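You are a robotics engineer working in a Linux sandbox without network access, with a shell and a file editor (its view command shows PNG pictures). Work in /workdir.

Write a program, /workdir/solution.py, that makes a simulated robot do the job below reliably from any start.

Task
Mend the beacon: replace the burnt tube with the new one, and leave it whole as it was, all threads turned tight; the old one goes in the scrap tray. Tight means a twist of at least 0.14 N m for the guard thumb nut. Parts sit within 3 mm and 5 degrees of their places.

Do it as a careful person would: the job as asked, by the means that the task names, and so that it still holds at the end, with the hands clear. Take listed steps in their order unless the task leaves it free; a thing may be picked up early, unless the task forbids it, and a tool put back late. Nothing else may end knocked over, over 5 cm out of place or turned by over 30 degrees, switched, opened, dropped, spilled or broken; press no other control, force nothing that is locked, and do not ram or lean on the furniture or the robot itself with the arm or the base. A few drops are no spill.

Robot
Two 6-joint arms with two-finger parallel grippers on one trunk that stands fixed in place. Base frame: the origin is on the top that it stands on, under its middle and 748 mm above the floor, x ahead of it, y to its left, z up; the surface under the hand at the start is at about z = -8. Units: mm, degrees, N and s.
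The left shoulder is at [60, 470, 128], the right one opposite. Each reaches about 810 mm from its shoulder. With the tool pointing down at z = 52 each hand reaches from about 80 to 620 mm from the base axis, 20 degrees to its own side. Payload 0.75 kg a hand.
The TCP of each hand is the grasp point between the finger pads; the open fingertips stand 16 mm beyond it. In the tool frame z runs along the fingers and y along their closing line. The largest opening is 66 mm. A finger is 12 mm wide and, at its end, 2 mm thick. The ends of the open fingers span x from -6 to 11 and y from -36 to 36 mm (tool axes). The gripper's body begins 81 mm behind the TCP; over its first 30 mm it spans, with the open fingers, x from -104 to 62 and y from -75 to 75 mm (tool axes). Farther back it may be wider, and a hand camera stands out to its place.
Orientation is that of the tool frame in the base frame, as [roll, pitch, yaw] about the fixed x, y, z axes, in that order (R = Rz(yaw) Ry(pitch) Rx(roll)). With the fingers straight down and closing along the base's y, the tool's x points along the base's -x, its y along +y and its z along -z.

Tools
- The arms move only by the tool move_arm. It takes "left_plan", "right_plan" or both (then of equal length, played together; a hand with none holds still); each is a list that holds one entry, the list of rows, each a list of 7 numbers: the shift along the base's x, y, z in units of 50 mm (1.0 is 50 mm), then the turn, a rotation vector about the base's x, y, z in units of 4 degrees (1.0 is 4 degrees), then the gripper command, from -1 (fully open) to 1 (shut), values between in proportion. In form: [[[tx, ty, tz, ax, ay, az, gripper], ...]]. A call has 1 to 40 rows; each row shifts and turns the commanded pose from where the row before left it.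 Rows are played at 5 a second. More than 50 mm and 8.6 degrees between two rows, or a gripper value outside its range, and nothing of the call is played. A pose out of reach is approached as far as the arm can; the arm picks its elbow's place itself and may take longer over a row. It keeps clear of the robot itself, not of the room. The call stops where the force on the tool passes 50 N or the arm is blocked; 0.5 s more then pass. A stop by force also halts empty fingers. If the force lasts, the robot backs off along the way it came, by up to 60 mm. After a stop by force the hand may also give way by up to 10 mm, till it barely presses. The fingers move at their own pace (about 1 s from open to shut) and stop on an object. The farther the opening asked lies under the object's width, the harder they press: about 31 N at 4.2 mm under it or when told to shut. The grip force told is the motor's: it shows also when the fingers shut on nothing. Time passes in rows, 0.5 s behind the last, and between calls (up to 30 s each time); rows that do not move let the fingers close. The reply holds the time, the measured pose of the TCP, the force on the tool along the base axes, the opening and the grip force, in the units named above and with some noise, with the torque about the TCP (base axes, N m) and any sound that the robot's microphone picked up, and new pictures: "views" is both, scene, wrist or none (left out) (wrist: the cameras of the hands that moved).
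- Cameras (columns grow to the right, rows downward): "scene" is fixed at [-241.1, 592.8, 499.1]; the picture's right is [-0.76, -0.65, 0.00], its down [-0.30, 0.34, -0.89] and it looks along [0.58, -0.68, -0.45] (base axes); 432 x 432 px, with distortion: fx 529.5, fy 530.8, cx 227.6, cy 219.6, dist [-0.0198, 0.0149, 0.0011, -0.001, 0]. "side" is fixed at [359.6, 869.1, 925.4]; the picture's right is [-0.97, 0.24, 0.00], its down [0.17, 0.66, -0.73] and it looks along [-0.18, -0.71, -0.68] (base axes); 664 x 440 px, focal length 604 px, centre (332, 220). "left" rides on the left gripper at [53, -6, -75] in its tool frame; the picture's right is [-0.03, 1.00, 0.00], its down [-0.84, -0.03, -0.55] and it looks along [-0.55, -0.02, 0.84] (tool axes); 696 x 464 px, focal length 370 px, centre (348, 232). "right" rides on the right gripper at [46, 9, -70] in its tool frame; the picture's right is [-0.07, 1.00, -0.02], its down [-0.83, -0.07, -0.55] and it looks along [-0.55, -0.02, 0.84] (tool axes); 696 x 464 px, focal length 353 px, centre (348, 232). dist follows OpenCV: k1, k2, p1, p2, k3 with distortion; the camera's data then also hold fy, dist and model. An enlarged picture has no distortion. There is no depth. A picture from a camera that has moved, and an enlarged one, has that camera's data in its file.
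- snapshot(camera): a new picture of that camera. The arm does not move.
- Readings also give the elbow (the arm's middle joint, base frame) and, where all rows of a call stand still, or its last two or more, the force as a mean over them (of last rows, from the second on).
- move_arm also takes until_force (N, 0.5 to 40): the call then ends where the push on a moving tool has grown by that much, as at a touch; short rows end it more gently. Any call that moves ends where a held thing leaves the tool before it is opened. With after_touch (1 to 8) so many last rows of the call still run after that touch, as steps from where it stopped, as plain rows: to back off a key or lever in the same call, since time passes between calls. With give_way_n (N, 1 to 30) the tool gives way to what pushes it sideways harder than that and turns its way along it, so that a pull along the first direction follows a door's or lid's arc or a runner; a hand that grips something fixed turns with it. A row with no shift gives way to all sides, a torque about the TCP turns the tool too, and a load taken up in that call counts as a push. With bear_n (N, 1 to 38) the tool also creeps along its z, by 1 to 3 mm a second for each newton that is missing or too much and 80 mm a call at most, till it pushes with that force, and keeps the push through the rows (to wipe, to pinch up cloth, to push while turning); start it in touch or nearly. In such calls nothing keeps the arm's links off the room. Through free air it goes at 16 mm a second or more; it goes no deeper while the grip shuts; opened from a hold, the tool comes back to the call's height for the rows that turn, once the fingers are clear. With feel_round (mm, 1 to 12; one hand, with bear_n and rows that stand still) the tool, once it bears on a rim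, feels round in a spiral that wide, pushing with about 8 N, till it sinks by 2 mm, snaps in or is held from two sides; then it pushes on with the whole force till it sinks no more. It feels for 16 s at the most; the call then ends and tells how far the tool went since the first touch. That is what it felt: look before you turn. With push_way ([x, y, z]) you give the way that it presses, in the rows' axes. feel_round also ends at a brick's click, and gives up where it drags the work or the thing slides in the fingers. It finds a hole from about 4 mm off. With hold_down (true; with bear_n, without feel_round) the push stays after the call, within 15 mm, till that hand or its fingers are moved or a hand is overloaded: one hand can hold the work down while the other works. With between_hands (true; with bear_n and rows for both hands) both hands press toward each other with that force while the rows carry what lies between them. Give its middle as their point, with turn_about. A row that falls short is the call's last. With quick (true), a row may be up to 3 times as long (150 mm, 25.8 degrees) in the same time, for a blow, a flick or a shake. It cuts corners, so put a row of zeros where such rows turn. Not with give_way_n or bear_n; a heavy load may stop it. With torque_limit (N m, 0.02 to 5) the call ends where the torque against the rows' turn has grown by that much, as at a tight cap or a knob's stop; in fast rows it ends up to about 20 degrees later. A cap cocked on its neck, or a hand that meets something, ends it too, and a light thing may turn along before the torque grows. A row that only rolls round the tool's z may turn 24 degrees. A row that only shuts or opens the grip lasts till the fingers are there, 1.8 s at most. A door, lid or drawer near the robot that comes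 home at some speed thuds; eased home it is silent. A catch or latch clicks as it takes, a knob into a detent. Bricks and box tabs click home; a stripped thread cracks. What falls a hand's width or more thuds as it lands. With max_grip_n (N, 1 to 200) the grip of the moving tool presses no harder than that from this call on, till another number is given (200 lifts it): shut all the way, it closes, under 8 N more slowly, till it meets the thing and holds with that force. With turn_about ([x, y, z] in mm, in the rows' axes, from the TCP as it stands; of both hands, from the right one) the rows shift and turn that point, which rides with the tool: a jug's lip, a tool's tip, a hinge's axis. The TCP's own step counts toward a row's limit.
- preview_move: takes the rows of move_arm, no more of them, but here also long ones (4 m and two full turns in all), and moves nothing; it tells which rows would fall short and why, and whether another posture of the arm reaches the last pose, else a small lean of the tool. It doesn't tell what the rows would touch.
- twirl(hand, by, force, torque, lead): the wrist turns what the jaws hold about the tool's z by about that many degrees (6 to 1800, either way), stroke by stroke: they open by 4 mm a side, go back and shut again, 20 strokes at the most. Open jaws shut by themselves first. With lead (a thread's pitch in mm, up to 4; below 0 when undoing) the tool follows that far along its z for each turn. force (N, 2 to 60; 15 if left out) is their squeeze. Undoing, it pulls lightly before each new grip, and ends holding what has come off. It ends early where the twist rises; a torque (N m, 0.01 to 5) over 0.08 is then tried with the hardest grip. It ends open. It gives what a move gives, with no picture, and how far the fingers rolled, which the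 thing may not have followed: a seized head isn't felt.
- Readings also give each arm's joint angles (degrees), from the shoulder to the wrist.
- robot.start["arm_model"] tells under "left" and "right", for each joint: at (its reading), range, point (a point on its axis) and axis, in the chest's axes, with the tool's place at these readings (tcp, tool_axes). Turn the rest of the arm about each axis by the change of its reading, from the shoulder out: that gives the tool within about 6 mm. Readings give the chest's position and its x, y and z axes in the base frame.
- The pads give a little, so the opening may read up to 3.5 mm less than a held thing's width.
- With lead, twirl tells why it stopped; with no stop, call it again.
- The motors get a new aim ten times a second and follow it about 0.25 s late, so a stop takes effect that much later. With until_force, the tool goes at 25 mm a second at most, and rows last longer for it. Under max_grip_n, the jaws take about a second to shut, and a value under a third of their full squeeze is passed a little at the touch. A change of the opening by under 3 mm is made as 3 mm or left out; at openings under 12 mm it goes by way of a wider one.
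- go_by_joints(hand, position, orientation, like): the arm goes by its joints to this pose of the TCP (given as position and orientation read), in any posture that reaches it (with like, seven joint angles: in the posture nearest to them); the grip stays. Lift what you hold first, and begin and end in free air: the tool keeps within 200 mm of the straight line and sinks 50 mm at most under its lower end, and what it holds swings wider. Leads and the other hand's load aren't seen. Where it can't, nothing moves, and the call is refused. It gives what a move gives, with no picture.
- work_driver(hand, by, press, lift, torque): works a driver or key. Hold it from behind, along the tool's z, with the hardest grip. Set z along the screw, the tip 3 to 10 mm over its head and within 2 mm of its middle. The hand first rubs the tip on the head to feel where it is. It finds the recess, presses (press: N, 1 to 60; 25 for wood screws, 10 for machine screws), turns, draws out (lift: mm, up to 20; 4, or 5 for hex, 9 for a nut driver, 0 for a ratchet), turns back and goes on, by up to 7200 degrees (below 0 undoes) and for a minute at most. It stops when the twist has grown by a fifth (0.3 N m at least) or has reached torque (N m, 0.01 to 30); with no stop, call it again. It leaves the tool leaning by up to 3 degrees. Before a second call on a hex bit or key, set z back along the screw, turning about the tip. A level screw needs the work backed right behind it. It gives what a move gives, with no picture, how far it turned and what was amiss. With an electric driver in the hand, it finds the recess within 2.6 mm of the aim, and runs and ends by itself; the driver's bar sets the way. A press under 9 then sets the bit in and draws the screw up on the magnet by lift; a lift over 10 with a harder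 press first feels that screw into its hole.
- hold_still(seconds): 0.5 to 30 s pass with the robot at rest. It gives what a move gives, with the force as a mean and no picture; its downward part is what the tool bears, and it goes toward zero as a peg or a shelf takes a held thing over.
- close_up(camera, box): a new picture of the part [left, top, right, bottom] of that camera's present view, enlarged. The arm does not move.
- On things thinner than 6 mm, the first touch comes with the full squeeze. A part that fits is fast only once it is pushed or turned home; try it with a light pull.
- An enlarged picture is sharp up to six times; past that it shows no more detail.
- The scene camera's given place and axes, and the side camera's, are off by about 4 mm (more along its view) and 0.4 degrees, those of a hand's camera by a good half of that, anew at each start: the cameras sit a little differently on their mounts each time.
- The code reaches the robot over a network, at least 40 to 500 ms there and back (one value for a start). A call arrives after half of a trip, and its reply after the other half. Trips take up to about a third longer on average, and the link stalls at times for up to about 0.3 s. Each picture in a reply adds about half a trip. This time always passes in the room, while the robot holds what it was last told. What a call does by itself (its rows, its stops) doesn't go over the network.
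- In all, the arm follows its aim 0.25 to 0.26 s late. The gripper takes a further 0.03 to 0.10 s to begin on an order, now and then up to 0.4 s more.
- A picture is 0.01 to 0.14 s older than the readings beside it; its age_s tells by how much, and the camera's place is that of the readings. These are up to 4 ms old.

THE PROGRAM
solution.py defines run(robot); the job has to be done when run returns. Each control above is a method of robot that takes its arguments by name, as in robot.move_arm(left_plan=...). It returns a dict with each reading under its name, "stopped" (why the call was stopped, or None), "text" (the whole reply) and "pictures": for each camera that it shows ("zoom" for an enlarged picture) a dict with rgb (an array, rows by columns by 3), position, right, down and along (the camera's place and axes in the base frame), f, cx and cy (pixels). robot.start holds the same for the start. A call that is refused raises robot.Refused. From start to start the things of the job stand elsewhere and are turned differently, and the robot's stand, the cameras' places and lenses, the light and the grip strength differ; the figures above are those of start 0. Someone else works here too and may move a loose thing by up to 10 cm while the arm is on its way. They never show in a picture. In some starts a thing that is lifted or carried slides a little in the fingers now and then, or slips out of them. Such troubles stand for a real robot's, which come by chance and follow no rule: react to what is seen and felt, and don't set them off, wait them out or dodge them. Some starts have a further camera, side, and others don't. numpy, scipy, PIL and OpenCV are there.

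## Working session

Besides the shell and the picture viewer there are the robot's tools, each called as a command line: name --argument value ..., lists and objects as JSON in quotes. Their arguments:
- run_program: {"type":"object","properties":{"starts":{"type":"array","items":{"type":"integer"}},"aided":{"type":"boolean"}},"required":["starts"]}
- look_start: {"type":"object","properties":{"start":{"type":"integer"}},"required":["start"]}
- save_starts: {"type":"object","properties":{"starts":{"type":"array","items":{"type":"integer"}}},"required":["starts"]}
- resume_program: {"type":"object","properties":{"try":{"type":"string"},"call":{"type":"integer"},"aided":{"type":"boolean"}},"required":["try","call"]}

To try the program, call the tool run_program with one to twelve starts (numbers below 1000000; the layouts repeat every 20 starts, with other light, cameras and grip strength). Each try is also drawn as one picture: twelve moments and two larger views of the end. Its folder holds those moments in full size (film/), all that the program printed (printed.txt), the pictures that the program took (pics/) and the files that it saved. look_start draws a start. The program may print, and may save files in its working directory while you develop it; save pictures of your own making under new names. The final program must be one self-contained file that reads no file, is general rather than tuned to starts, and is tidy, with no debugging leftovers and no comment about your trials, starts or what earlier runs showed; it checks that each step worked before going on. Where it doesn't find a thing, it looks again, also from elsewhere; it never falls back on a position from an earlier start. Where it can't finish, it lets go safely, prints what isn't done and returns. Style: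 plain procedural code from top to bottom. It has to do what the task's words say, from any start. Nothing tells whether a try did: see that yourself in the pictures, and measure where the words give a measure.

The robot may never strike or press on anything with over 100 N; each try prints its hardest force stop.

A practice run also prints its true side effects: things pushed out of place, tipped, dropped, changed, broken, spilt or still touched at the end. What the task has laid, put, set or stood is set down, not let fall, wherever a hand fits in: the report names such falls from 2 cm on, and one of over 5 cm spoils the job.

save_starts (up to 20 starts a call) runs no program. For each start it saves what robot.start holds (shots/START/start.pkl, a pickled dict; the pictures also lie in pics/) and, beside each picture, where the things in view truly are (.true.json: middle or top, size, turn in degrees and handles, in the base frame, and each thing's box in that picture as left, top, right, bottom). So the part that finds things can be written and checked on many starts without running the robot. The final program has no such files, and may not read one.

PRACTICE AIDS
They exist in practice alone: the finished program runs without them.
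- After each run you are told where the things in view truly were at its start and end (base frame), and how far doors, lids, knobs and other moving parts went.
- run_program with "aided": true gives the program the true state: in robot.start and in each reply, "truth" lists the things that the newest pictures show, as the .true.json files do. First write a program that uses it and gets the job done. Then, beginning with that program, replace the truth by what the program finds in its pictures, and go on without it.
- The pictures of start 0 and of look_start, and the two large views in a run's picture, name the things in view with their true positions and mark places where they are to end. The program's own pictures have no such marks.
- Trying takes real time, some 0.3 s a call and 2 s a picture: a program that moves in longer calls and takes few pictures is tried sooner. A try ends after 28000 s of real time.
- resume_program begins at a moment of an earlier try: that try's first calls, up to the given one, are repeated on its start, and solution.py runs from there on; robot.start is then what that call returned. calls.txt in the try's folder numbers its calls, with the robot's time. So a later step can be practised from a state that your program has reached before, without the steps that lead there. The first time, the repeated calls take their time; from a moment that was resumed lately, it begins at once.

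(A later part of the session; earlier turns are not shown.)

View /workdir/dev/t.png

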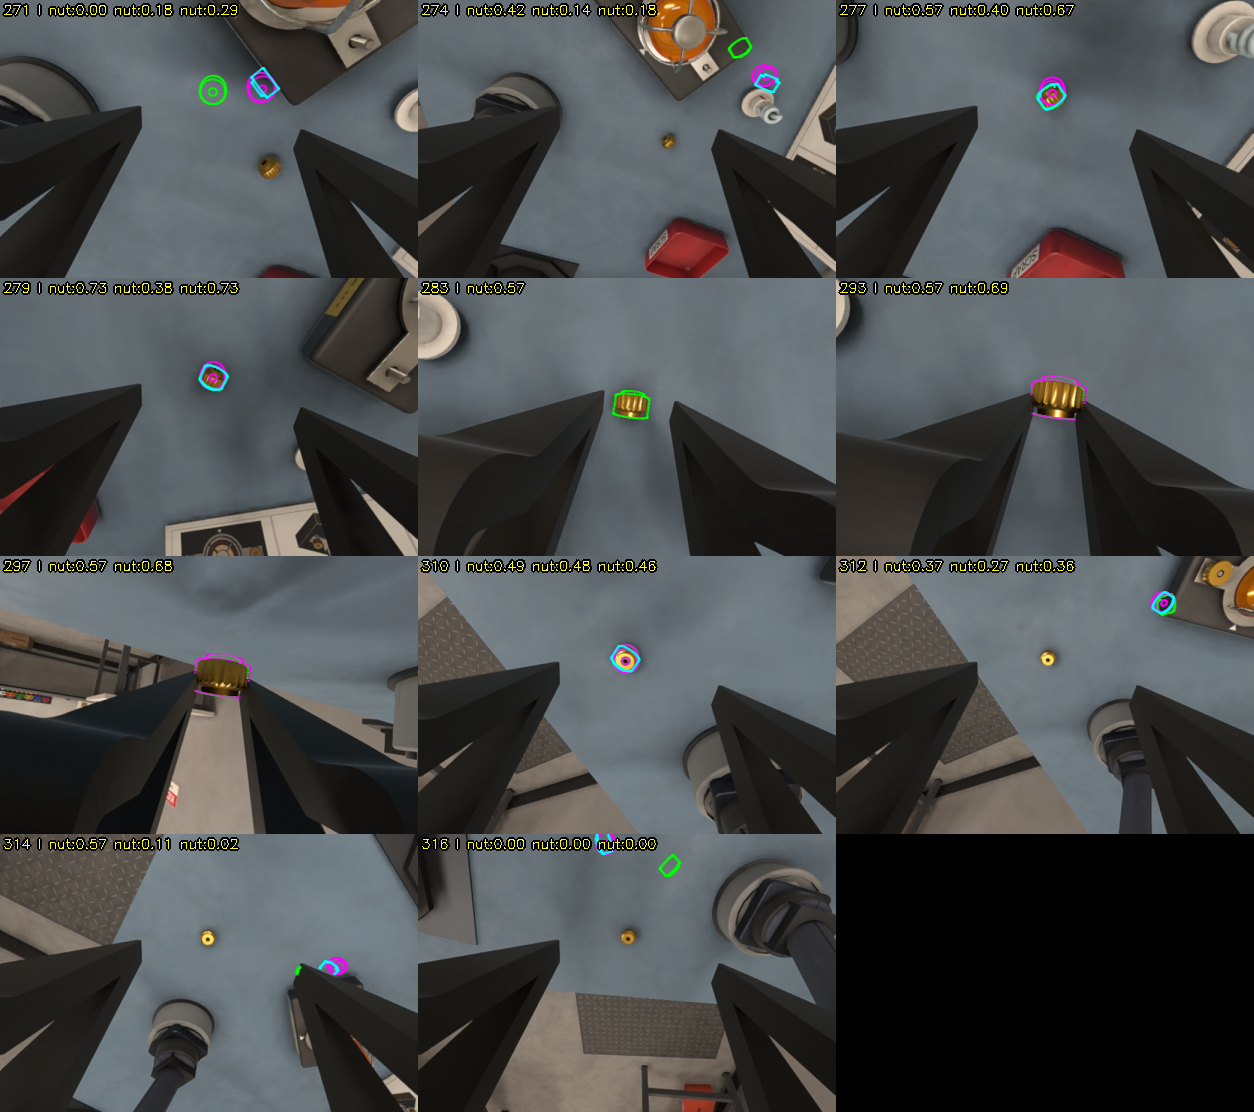

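```bash
cd /workdir && ls src dev && cat src/p1* src/p2*
```

```text
dev:
a.py
a1.py
a2.py
a3.py
basemove.py
bt.py
build.py
cmd.py
drop.py
e_survey.py
ed.py
ex16.py
exp.py
extug.py
fake.py
fb.py
fing.py
ft.py
geo.py
hm.py
jl.py
jump.py
kin.py
kin2.py
ks.py
ks2.py
lay.py
lens1.py
lg.py
lib.py
lib0.py
m0.png
m1.png
maps.py
mont.py
motion.py
mover.py
ms.py
mv.py
nt.py
nutT.py
offs.py
ov.py
pl.py
places.py
probe.py
pv.py
rect.py
sag.py
sag2.py
sc.py
sfm.py
sfm16.pkl
sfm2.pkl
so.py
src_034
src_036
src_044
src_045
src_049
st.py
st2.py
stiff.py
t.png
t1.py
t2.png
t2.py
t3.py
t4.py
t5.py
t6.py
tight.py
tile.py
trace.txt
trayf.py
tw.py
undef.py
vision.py
wrap.py

src:
p1_arm.py
p2_shapes.py
p3_vision.py
p4_table.py
p5_parts.py
p6_nuts.py
p7_tube.py
p8_run.py
"""Mend the beacon: take it apart, change the tube and put it together again.

Lengths are in mm, angles in degrees. A pose is a point p and a rotation R.
Things are measured by fitting their outlines to the hand cameras' pictures.
"""
import cv2
import numpy as np
from scipy import ndimage
from scipy.spatial import ConvexHull
from scipy.spatial.transform import Rotation

S = {}  # what is known: readings, calibration, where the things are
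HANDS = ("left", "right")
UP = np.array([0.0, 0.0, 1.0])


class Slipped(Exception):
    """A part is not between the fingers any more."""


# ---------------------------------------------------------------- geometry

def norm(v):
    return np.linalg.norm(v, axis=-1)


def unit(v):
    return v / np.maximum(1e-9, norm(v))[..., None]


def turn(vector):
    return cv2.Rodrigues(np.radians(np.array(vector, float)))[0]


def turn_vector(R):
    return Rotation.from_matrix(R).as_rotvec(degrees=True)


def yawed(angle):
    return turn(UP * angle)


def heading(v):
    return np.degrees(np.arctan2(v[1], v[0]))


def tilt(R):
    return np.degrees(np.arccos(np.clip(R[2, 2], -1, 1)))


def wrap(angle):
    return (angle + 180) % 360 - 180


def leaning(angle, towards):
    """The turn that tips an upright thing's top towards a heading."""
    return turn(yawed(towards)[:, 1] * angle)


def down(yaw, lean=0):
    """Fingers down, the camera towards yaw, the hand leaning to the camera's side."""
    return yawed(yaw) @ turn([0, lean, 0]) @ np.diag([1.0, -1.0, -1.0])


# -------------------------------------------------------------------- arms

SHOULDER = {"left": np.array([60.0, 470, 128]), "right": np.array([60.0, -470, 128])}
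UPPER_ARM, FOREARM, WRIST_TO_TCP = 305.9, 300.0, 199.75
JOINT_LOW = {"left": [-150, -20, 26, -130, 20, -167],
             "right": [-150, -3, 26, -130, 20, -167]}  # a wall stands behind the right arm
JOINT_HIGH = [150, 77, 158, 130, 120, 167]
PLAY = np.outer([-1, 1], [0.25, 0.55, 0.38, 0.12, 0.12, 0.25])  # leads that overcome friction
SAG = np.array([0, 2.2, 1.7, 1.7, 1.7, 0]) / 1000  # degrees per mm of lever
STIFFNESS = np.array([1.4, 3.9, 3.8, 0.87, 1.5, 0.45])  # N m per degree
MOST_PUSH = 4.9  # a motor that aims farther beyond its joint counts as blocked
DROOP = np.array([0, 0, 0, 0.55, 0.2, 0])
TIP = np.array([3.3, 0, 16])  # midway between the fingertips, tool frame


def chain(hand, q):
    """The tool's pose at the joint angles q, with each joint's axis and pivot."""
    waist = yawed(q[0])
    upper = waist @ turn([0, q[1], 0])
    fore = upper @ turn([0, q[2], 0])
    rolled = fore @ yawed(q[3])
    R = rolled @ turn([0, q[4], 0]) @ yawed(q[5])
    elbow = SHOULDER[hand] + upper[:, 2] * UPPER_ARM
    wrist = elbow + fore[:, 2] * FOREARM
    axes = np.array([UP, waist[:, 1], waist[:, 1], fore[:, 2], rolled[:, 1], R[:, 2]])
    pivots = np.array([SHOULDER[hand], SHOULDER[hand], elbow, wrist, wrist, wrist])
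    return wrist + R[:, 2] * WRIST_TO_TCP, R, axes, pivots


def solve(hand, p, R):
    """The joint angles that give a pose."""
    w = p - R[:, 2] * WRIST_TO_TCP - SHOULDER[hand]
    cosine = (w @ w - UPPER_ARM ** 2 - FOREARM ** 2) / (2 * UPPER_ARM * FOREARM)
    bend = np.arccos(np.clip(cosine, -1, 1))
    lift = heading([w[2], norm(w[:2])]) - heading(
        [UPPER_ARM + FOREARM * np.cos(bend), FOREARM * np.sin(bend)])
    M = (yawed(heading(w)) @ turn([0, lift + np.degrees(bend), 0])).T @ R
    return np.array([heading(w), lift, np.degrees(bend), heading(M[:, 2]), tilt(M),
                     heading([-M[2, 0], M[2, 1]])])


def read_pose(hand):
    R = Rotation.from_euler("xyz", S["now"][hand + "_orientation"], degrees=True)
    return np.array(S["now"][hand + "_position"], float), R.as_matrix()


def droop(hand, q):
    """How far the hand's weight bends the wrist beyond what its motors read."""
    _, R, axes, _ = chain(hand, q)
    return DROOP * (axes[:, 1] * R[0, 2] - axes[:, 0] * R[1, 2])


def sag(hand, q):
    """How far the motors have to aim beyond q to bear the arm's weight."""
    p, _, axes, pivots = chain(hand, q)
    return SAG * np.cross(axes, p - pivots)[:, 2]


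def corrected(hand, read, errors):
    """The true pose for a read one.

    errors: six joint offsets, the arm's shift, the camera's shift and its turn.
    """
    q = solve(hand, *read)
    p, R = chain(hand, q + errors[:6] + droop(hand, q))[:2]
    return p + errors[6:9], R


def pose(hand):
    return corrected(hand, read_pose(hand), S["errors"][hand])


def joints(hand):
    return solve(hand, *read_pose(hand))


def joints_for(hand, p, R):
    errors = S["errors"][hand]
    q = solve(hand, p - errors[6:9], R) - errors[:6]
    return q - droop(hand, q)


def overreach(hand, p, R):
    """The vector by which a pose is too far from the shoulder."""
    wrist = p - R[:, 2] * WRIST_TO_TCP - SHOULDER[hand]
    return unit(wrist) * max(0, norm(wrist) - 597)


def strain(hand, p, R):
    """How far a pose lies outside the arm's easy reach; 0 inside it."""
    q = joints_for(hand, p, R)
    arm = np.linspace(SHOULDER[hand], p - R[:, 2] * WRIST_TO_TCP, 25)
    by_mast = max(0, 78 - norm(arm[:, :2] - [-10, 0]).min())
    return abs(q - np.clip(q, JOINT_LOW[hand], JOINT_HIGH)).sum() + norm(overreach(hand, p, R)) + by_mast


def opening(hand):
    return S["now"][hand + "_width"]


def call(control, **arguments):
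    reply = getattr(S["robot"], control)(**arguments)
    S["now"] = {**S["now"], **reply}
    S["heard"] += str(reply.get("heard", ""))
    return reply


def row(hand, shift=(0, 0, 0), rotation=(0, 0, 0), width=None):
    width = S["width"][hand] if width is None else width
    return np.r_[np.divide(shift, 50), np.divide(rotation, 4), np.clip(1 - width / 33, -1, 1)].tolist()


def lead_of(hand):
    """How far each motor aims beyond what bears the arm's weight."""
    q = joints(hand)
    return wrap(solve(hand, *S["aim"][hand]) - q - sag(hand, q))


def aim_with(hand, lead):
    q = joints(hand)
    return chain(hand, q + sag(hand, q) + lead)[:2]


def mend_aim(hand, lead):
    """With nothing in the way a motor leads by no more than its friction; the rest is an error of tracking."""
    bounds = S["play"][hand]
    drift = bounds.mean(0) - np.clip(bounds.mean(0), -0.25, 0.25)
    S["aim"][hand], S["play"][hand] = aim_with(hand, np.clip(lead, *bounds) - drift), bounds - drift


def play(hand, rows, **options):
    """Play rows and keep track of the motors' aim; tell why the rows were stopped, if they were."""
    for i in range(0, len(rows), 40):
        reply = call("move_arm", **{hand + "_plan": [rows[i:i + 40]]}, **options)
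        p, R = S["aim"][hand]
        for played in np.array(rows[i:i + 40]):
            p, R = p + 50 * played[:3], turn(4 * played[3:6]) @ R
        stopped = reply["stopped"] or "out of reach" * ("out of reach" in reply["text"])
        S["aim"][hand] = p, R
        for arm in HANDS if reply["stopped"] else [hand] * bool(stopped):  # its motors now aim at where it is
            mend_aim(arm, S["play"][arm].mean(0))
        watch_hold(hand)
        if stopped:
            return stopped
    return ""


def collided(stopped):
    return bool(stopped) and "left the tool" not in stopped and "out of reach" not in stopped


def grip(hand, width, force=200):
    S["width"][hand] = min(width, 66)
    play(hand, [row(hand)] * 2, max_grip_n=force)


def plan_rows(hand, goal, step, push=0):
    """Rows that lead straight to the joint angles goal, and the lead against friction at their end.

    push: how much farther the motors are to aim in order to bear on something.
    """
    start, bounds = joints(hand), S["play"][hand]
    first, last = chain(hand, start)[0], chain(hand, goal)[0]
    excess = lead_of(hand)
    pushed = excess - np.clip(excess, *bounds)
    span = max(norm(last - first), norm(chain(hand, goal + push)[0] - chain(hand, start + pushed)[0]))
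    count = int(span / step) + 1
    while True:
        rows, (p, R), q, lead = [], S["aim"][hand], start, excess - pushed
        for share in np.arange(1, count + 1) / count:
            next_q = solve(hand, first + (last - first) * share, chain(hand, start + (goal - start) * share)[1])
            q, lead = next_q, np.clip(lead + 12 * (wrap(next_q - q) + push), *bounds)
            aim = chain(hand, q + sag(hand, q) + lead + pushed + (push - pushed) * share)
            rows.append(row(hand, aim[0] - p, turn_vector(aim[1] @ R.T)))
            p, R = aim[:2]
        sizes = np.maximum(norm(np.array(rows)[:, :3]) / 0.98, norm(np.array(rows)[:, 3:6]) / 2.1)
        if sizes.max() < 1 or count > 200:
            return rows + [row(hand)] * int(sizes[-1] > 0.3), lead
        count = max(count + 1, int(count * np.median(sizes)))


def move(hand, p, R, step=30):
    """One straight move; how it falls short teaches the friction in each joint."""
    goal = joints_for(hand, p - overreach(hand, p, R), R)
    rows, lead = plan_rows(hand, goal, step)
    stopped = play(hand, rows)
    if not stopped:
        used = S["play"][hand] == lead
        learnt = S["play"][hand] + (used + 0.4 * used[::-1]) * wrap(goal - joints(hand))
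        low, high = np.clip(learnt, PLAY - PLAY[1] - 0.5, PLAY + PLAY[1] + 0.5)
        S["play"][hand] = np.array([np.minimum(low, high - 0.05), np.maximum(high, low + 0.05)])
    return stopped


def working_point(hand):
    """The point of the tool frame that has to be exact: the fingertips or the foot of their load."""
    return S["held"][hand]["p"] if hand in S["held"] else TIP


def miss(hand, p, R):
    at, now_R = pose(hand)
    return at - p + (now_R - R) @ working_point(hand)


def by_wrist(hand, p, R, most=2, way=UP):
    """The pose, tipped a little so that the wrist alone makes up for a small sideways miss."""
    (at, now_R), point, wrist = pose(hand), working_point(hand), -UP * WRIST_TO_TCP
    aside = at - p + (now_R - R) @ wrist
    aside -= way * (aside @ way)
    lever = R @ (wrist - point)
    tipped = turn(np.degrees(np.cross(lever, aside * (norm(aside) < most))) / (lever @ lever)) @ R
    return p + (R - tipped) @ point, tipped


def settle(hand, p, R, within=0.6, tries=6):
    """Move until the hand rests sideways within a tolerance of a pose."""
    for _ in range(tries):
        off = miss(hand, p, R)
        level = abs(off[2]) < max(1.5, 2.5 * within)
        if level and norm(off[:2]) < within and norm(turn_vector(R @ pose(hand)[1].T)) < 1.2:
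            return
        move(hand, *by_wrist(hand, p + UP * off[2] * level, R))


def lower(hand, p, R, step=5, way=-UP):
    """Creep along a line to p. Tell how far short the hand stayed on meeting something."""
    short, stalls, free = -miss(hand, p, R) @ way, 0, S["play"][hand]
    while short > 0.6 and stalls < 2:
        stride = min(step, short)
        stopped = move(hand, *by_wrist(hand, p - way * (short - stride), R, 5, way))
        left = -miss(hand, p, R) @ way
        stalls = 2 if collided(stopped) else stalls + 1 if short - left < 0.25 * stride else 0
        if short - left > 0.8 * stride:
            free = S["play"][hand]
        short = left
    S["play"][hand] = free
    return short


def press(hand, p, R, force, step=6):
    """Keep a pose against something while the fingertips bear on it with a force."""
    goal = joints_for(hand, p, R)
    at, now_R, axes, pivots = chain(hand, goal)
    push = np.cross(axes, at + now_R @ TIP - pivots) @ force / 1000 / STIFFNESS
    push /= max(1, abs(push).max() / MOST_PUSH)
    return play(hand, plan_rows(hand, goal, step, push)[0] + [row(hand)])


def ease(hand):
    """Take back the push that the motors have built up."""
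    (p, R), (slack_p, slack_R) = S["aim"][hand], aim_with(hand, S["play"][hand].mean(0))
    shift, rotation = slack_p - p, turn_vector(slack_R @ R.T)
    count = int(norm(shift) / 10 + norm(rotation) / 5) + 1
    play(hand, [row(hand, shift / count, rotation / count)] * count)


def rise(hand, by, step=30):
    p, R = pose(hand)
    move(hand, p + UP * by, R, step)

# ------------------------------------------------------------------ shapes
# A shape is a list of convex solids and a list of creases. An edge is a row:
# point, direction, shade (1: lighter inside, -1: darker inside, 0: either).

def outline(corners, step=1.5, shade=0):
    corners = np.array(corners, float)
    sides = np.roll(corners, -1, axis=0) - corners
    run = np.r_[0, np.cumsum(norm(sides))]
    at = np.arange(step / 2, run[-1], step)
    i = np.searchsorted(run, at) - 1
    along = unit(sides[i])
    return np.c_[corners[i] + along * (at - run[i])[:, None], along, np.full(len(at), shade)]


def hoop(r, z, x=0, count=36):
    a = np.linspace(0, 2 * np.pi, count, endpoint=False)
    return np.c_[x + r * np.cos(a), r * np.sin(a), np.full(count, z)]


def circle(r, z, x=0, shade=0):
    return outline(hoop(r, z, x, 90), np.clip(r / 10, 1.2, 3), shade)


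def solid(points, shade=0, step=1.5, seen=True, opaque=True):
    points = np.array(points, float)
    planes = np.unique(ConvexHull(points).equations.round(3), axis=0)
    return dict(points=points, planes=planes, shade=shade, step=step, seen=seen, opaque=opaque)


def lathe(profile, x=0, **looks):
    return solid(np.vstack([hoop(r, z, x) for r, z in profile]), **looks)


def box(xs, ys, zs):
    return np.array([[x, y, z] for x in xs for y in ys for z in zs], float)


def slab(x, y, r, profile):
    """A block with round corners, given by how far its side steps in at each height."""
    corners = box((r - x, x - r), (r - y, y - r), (0,))
    return solid([c + point for c in corners for inset, z in profile
                  for point in hoop(r - inset, z, count=16) if (point * c > -1).all()], step=2.5)


COVERS = ("ring", "lens", "dome", "guard")  # from the tube outwards
STUDS = (60, -60)
GUARD_RIM = circle(38.95, 2.4)
GUARD_TABS = outline([[71.7, 10.7, 2.4], [-71.7, 10.7, 2.4], [-71.7, -10.7, 2.4], [71.7, -10.7, 2.4]], 2)
ARROW = outline([[0, -39.6, 0], [-4.6, -45.9, 0], [4.6, -45.9, 0]], 1, 1)
SHAPES = {
    "base": ([slab(79.7, 50.6, 5.8, [(4.75, 0), (1.4, -1.4), (0, -4.75), (0.1, -26.2), (1, -28.3)])]
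             + [lathe([(2.9, 4.9), (2.9, 20.4), (1.9, 21.7)], x, shade=1) for x in STUDS]
             + [lathe([(7.7, 0), (7.7, 4.9)], x, shade=-1) for x in STUDS],
             [circle(34.4, 3.85, shade=-1), ARROW]),
    "tube": ([lathe([(19.85, 0), (19.85, 3.1)]),
              lathe([(11.85, 3.1), (11.85, 18.2), (11.05, 19)]),
              lathe([(5, 19), (9.5, 26), (9.5, 47), (3, 50)], seen=False)],
             [circle(11.45, 18.6)]),
    "ring": ([lathe([(19.6, 0), (20.15, 11.35), (12.25, 15)])], [circle(20.15, 11.35), circle(12.25, 15)]),
    "lens": ([lathe([(22.7, 0), (23.15, 5), (23.15, 56.5), (20.6, 60.15)])], []),
    "dome": ([lathe([(32.9, 4.6), (32.9, 4.7)]),
              lathe([(27.15, 4.7), (27.15, 62.6), (23.2, 70), (8, 74.5)])], []),
    "guard": ([lathe([(11.35, 76.4), (11.35, 91.4), (10.35, 92.4)]),
               lathe([(35, 3), (35, 70), (20, 80)], seen=False, opaque=False),
               lathe([(38.95, 0), (38.95, 2.4)], seen=False),
               solid(box((-71.7, 71.7), (-10.7, 10.7), (0, 2.4)), seen=False)],
              [GUARD_RIM[abs(GUARD_RIM[:, 1]) > 9.3], GUARD_TABS[abs(GUARD_TABS[:, 0]) > 38],
               circle(28.3, 2.4), circle(10.95, 92)] + [circle(3.4, 2.4, x) for x in STUDS]),
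    "nut": ([lathe([(10.35, 2.5), (10.35, 13.3)], step=1)], [circle(10.35, 13.3), circle(3.2, 13.3)]),
    "tray": ([solid(box((-75, 75), (-59, 59), (0, 39)))], []),
}
FROM_THE_SIDE = {  # what shows of a part that lies
    "guard": ([*SHAPES["guard"][0][:2], lathe([(38.95, 0), (38.95, 2.4)], step=2.5, opaque=False)]
              + [solid(box((39 * x, 71.7 * x), (-10.7, 10.7), (0, 2.4)), step=2.5, opaque=False) for x in (1, -1)]
              + [solid(np.vstack([hoop(1.2, z, count=12) + bar for z in (2.4, 62)]), step=3, opaque=False)
                 for bar in box((-24, 24), (-24, 24), (0,))], []),
    "nut": (SHAPES["nut"][0] + [lathe([(7, 0), (7, 3.5)], step=1)], []),
}
BLOCK = SHAPES["base"][0][0]
BASE_HEIGHT = 34
SEAT = {"tube": 0, "ring": 3.1, "lens": 0, "dome": 0, "guard": 5, "nut": 7.2}  # over the base's top
NOTHING = dict(p=np.zeros(3), R=np.eye(3), size=1, shape=([], []))
HAND_POINTS = np.vstack([  # the rail, the two camera brackets and the wrist
    box((-19, 0, 19), np.linspace(-76, 76, 11), (-75,)),
    box((42, 62), (-15, 0, 15), (-72, -95)),
    box((-104, -80, -55), (-25, 0, 25), (-100, -125, -150)),
    box((-32, 32), (-38, 0, 38), (-120, -160, -200, -235))])
CAMERA = np.array([50, 0, -73])  # about where a hand's camera is, tool frame


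def finger_sections(width):
    """The corners of one finger at its tip, its middle and its root."""
    sections = (box((-1.7, 8.35), (0, 1.66), (16,)), box((-17.5, 17.7), (4.2, 21.3), (-30,)),
                box((-29, 29), (5, 28), (-40, -60)))
    return [corners + [0, width / 2 + 0.25, 0] for corners in sections]


def fingers(p, R, width):
    tip, middle, root = finger_sections(width)
    solids = [solid(np.vstack([middle, end]) * [1, side, 1], shade=-1, seen=end is tip)
              for side in (1, -1) for end in (tip, root)]
    return dict(p=p, R=R, size=1, shape=(solids, []))


def thing(kind, p, R):
    shape = tilt(R) > 60 and FROM_THE_SIDE.get(kind) or SHAPES[kind]
    return dict(kind=kind, p=np.array(p, float), R=R, size=S["size"], shape=shape)


def to_world(t, points):
    return t["p"] + np.asarray(points) @ t["R"].T * t["size"]


def to_local(t, points):
    return (points - t["p"]) @ t["R"] / t["size"]


def along_with(t, other, p, R):
    """The pose that is to another thing as (p, R) is to t."""
    return to_world(other, to_local(t, p)), other["R"] @ t["R"].T @ R


def seated(kind, x=0):
    """A part in its place on the base."""
    return thing(kind, to_world(S["base"], [x, 0, SEAT[kind]]), S["base"]["R"])


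def assembly(parts):
    """The shape of the base with parts, given as (kind, x), in their places."""
    solids, creases = map(list, SHAPES["base"])
    for kind, x in parts:
        at = np.array([x, 0, SEAT[kind]])
        for s in SHAPES[kind][0]:
            planes = np.c_[s["planes"][:, :3], s["planes"] @ np.r_[-at, 1]]
            solids.append(dict(s, points=s["points"] + at, planes=planes))
        creases += [crease + np.r_[at, 0, 0, 0, 0] for crease in SHAPES[kind][1]]
    return solids, creases
```

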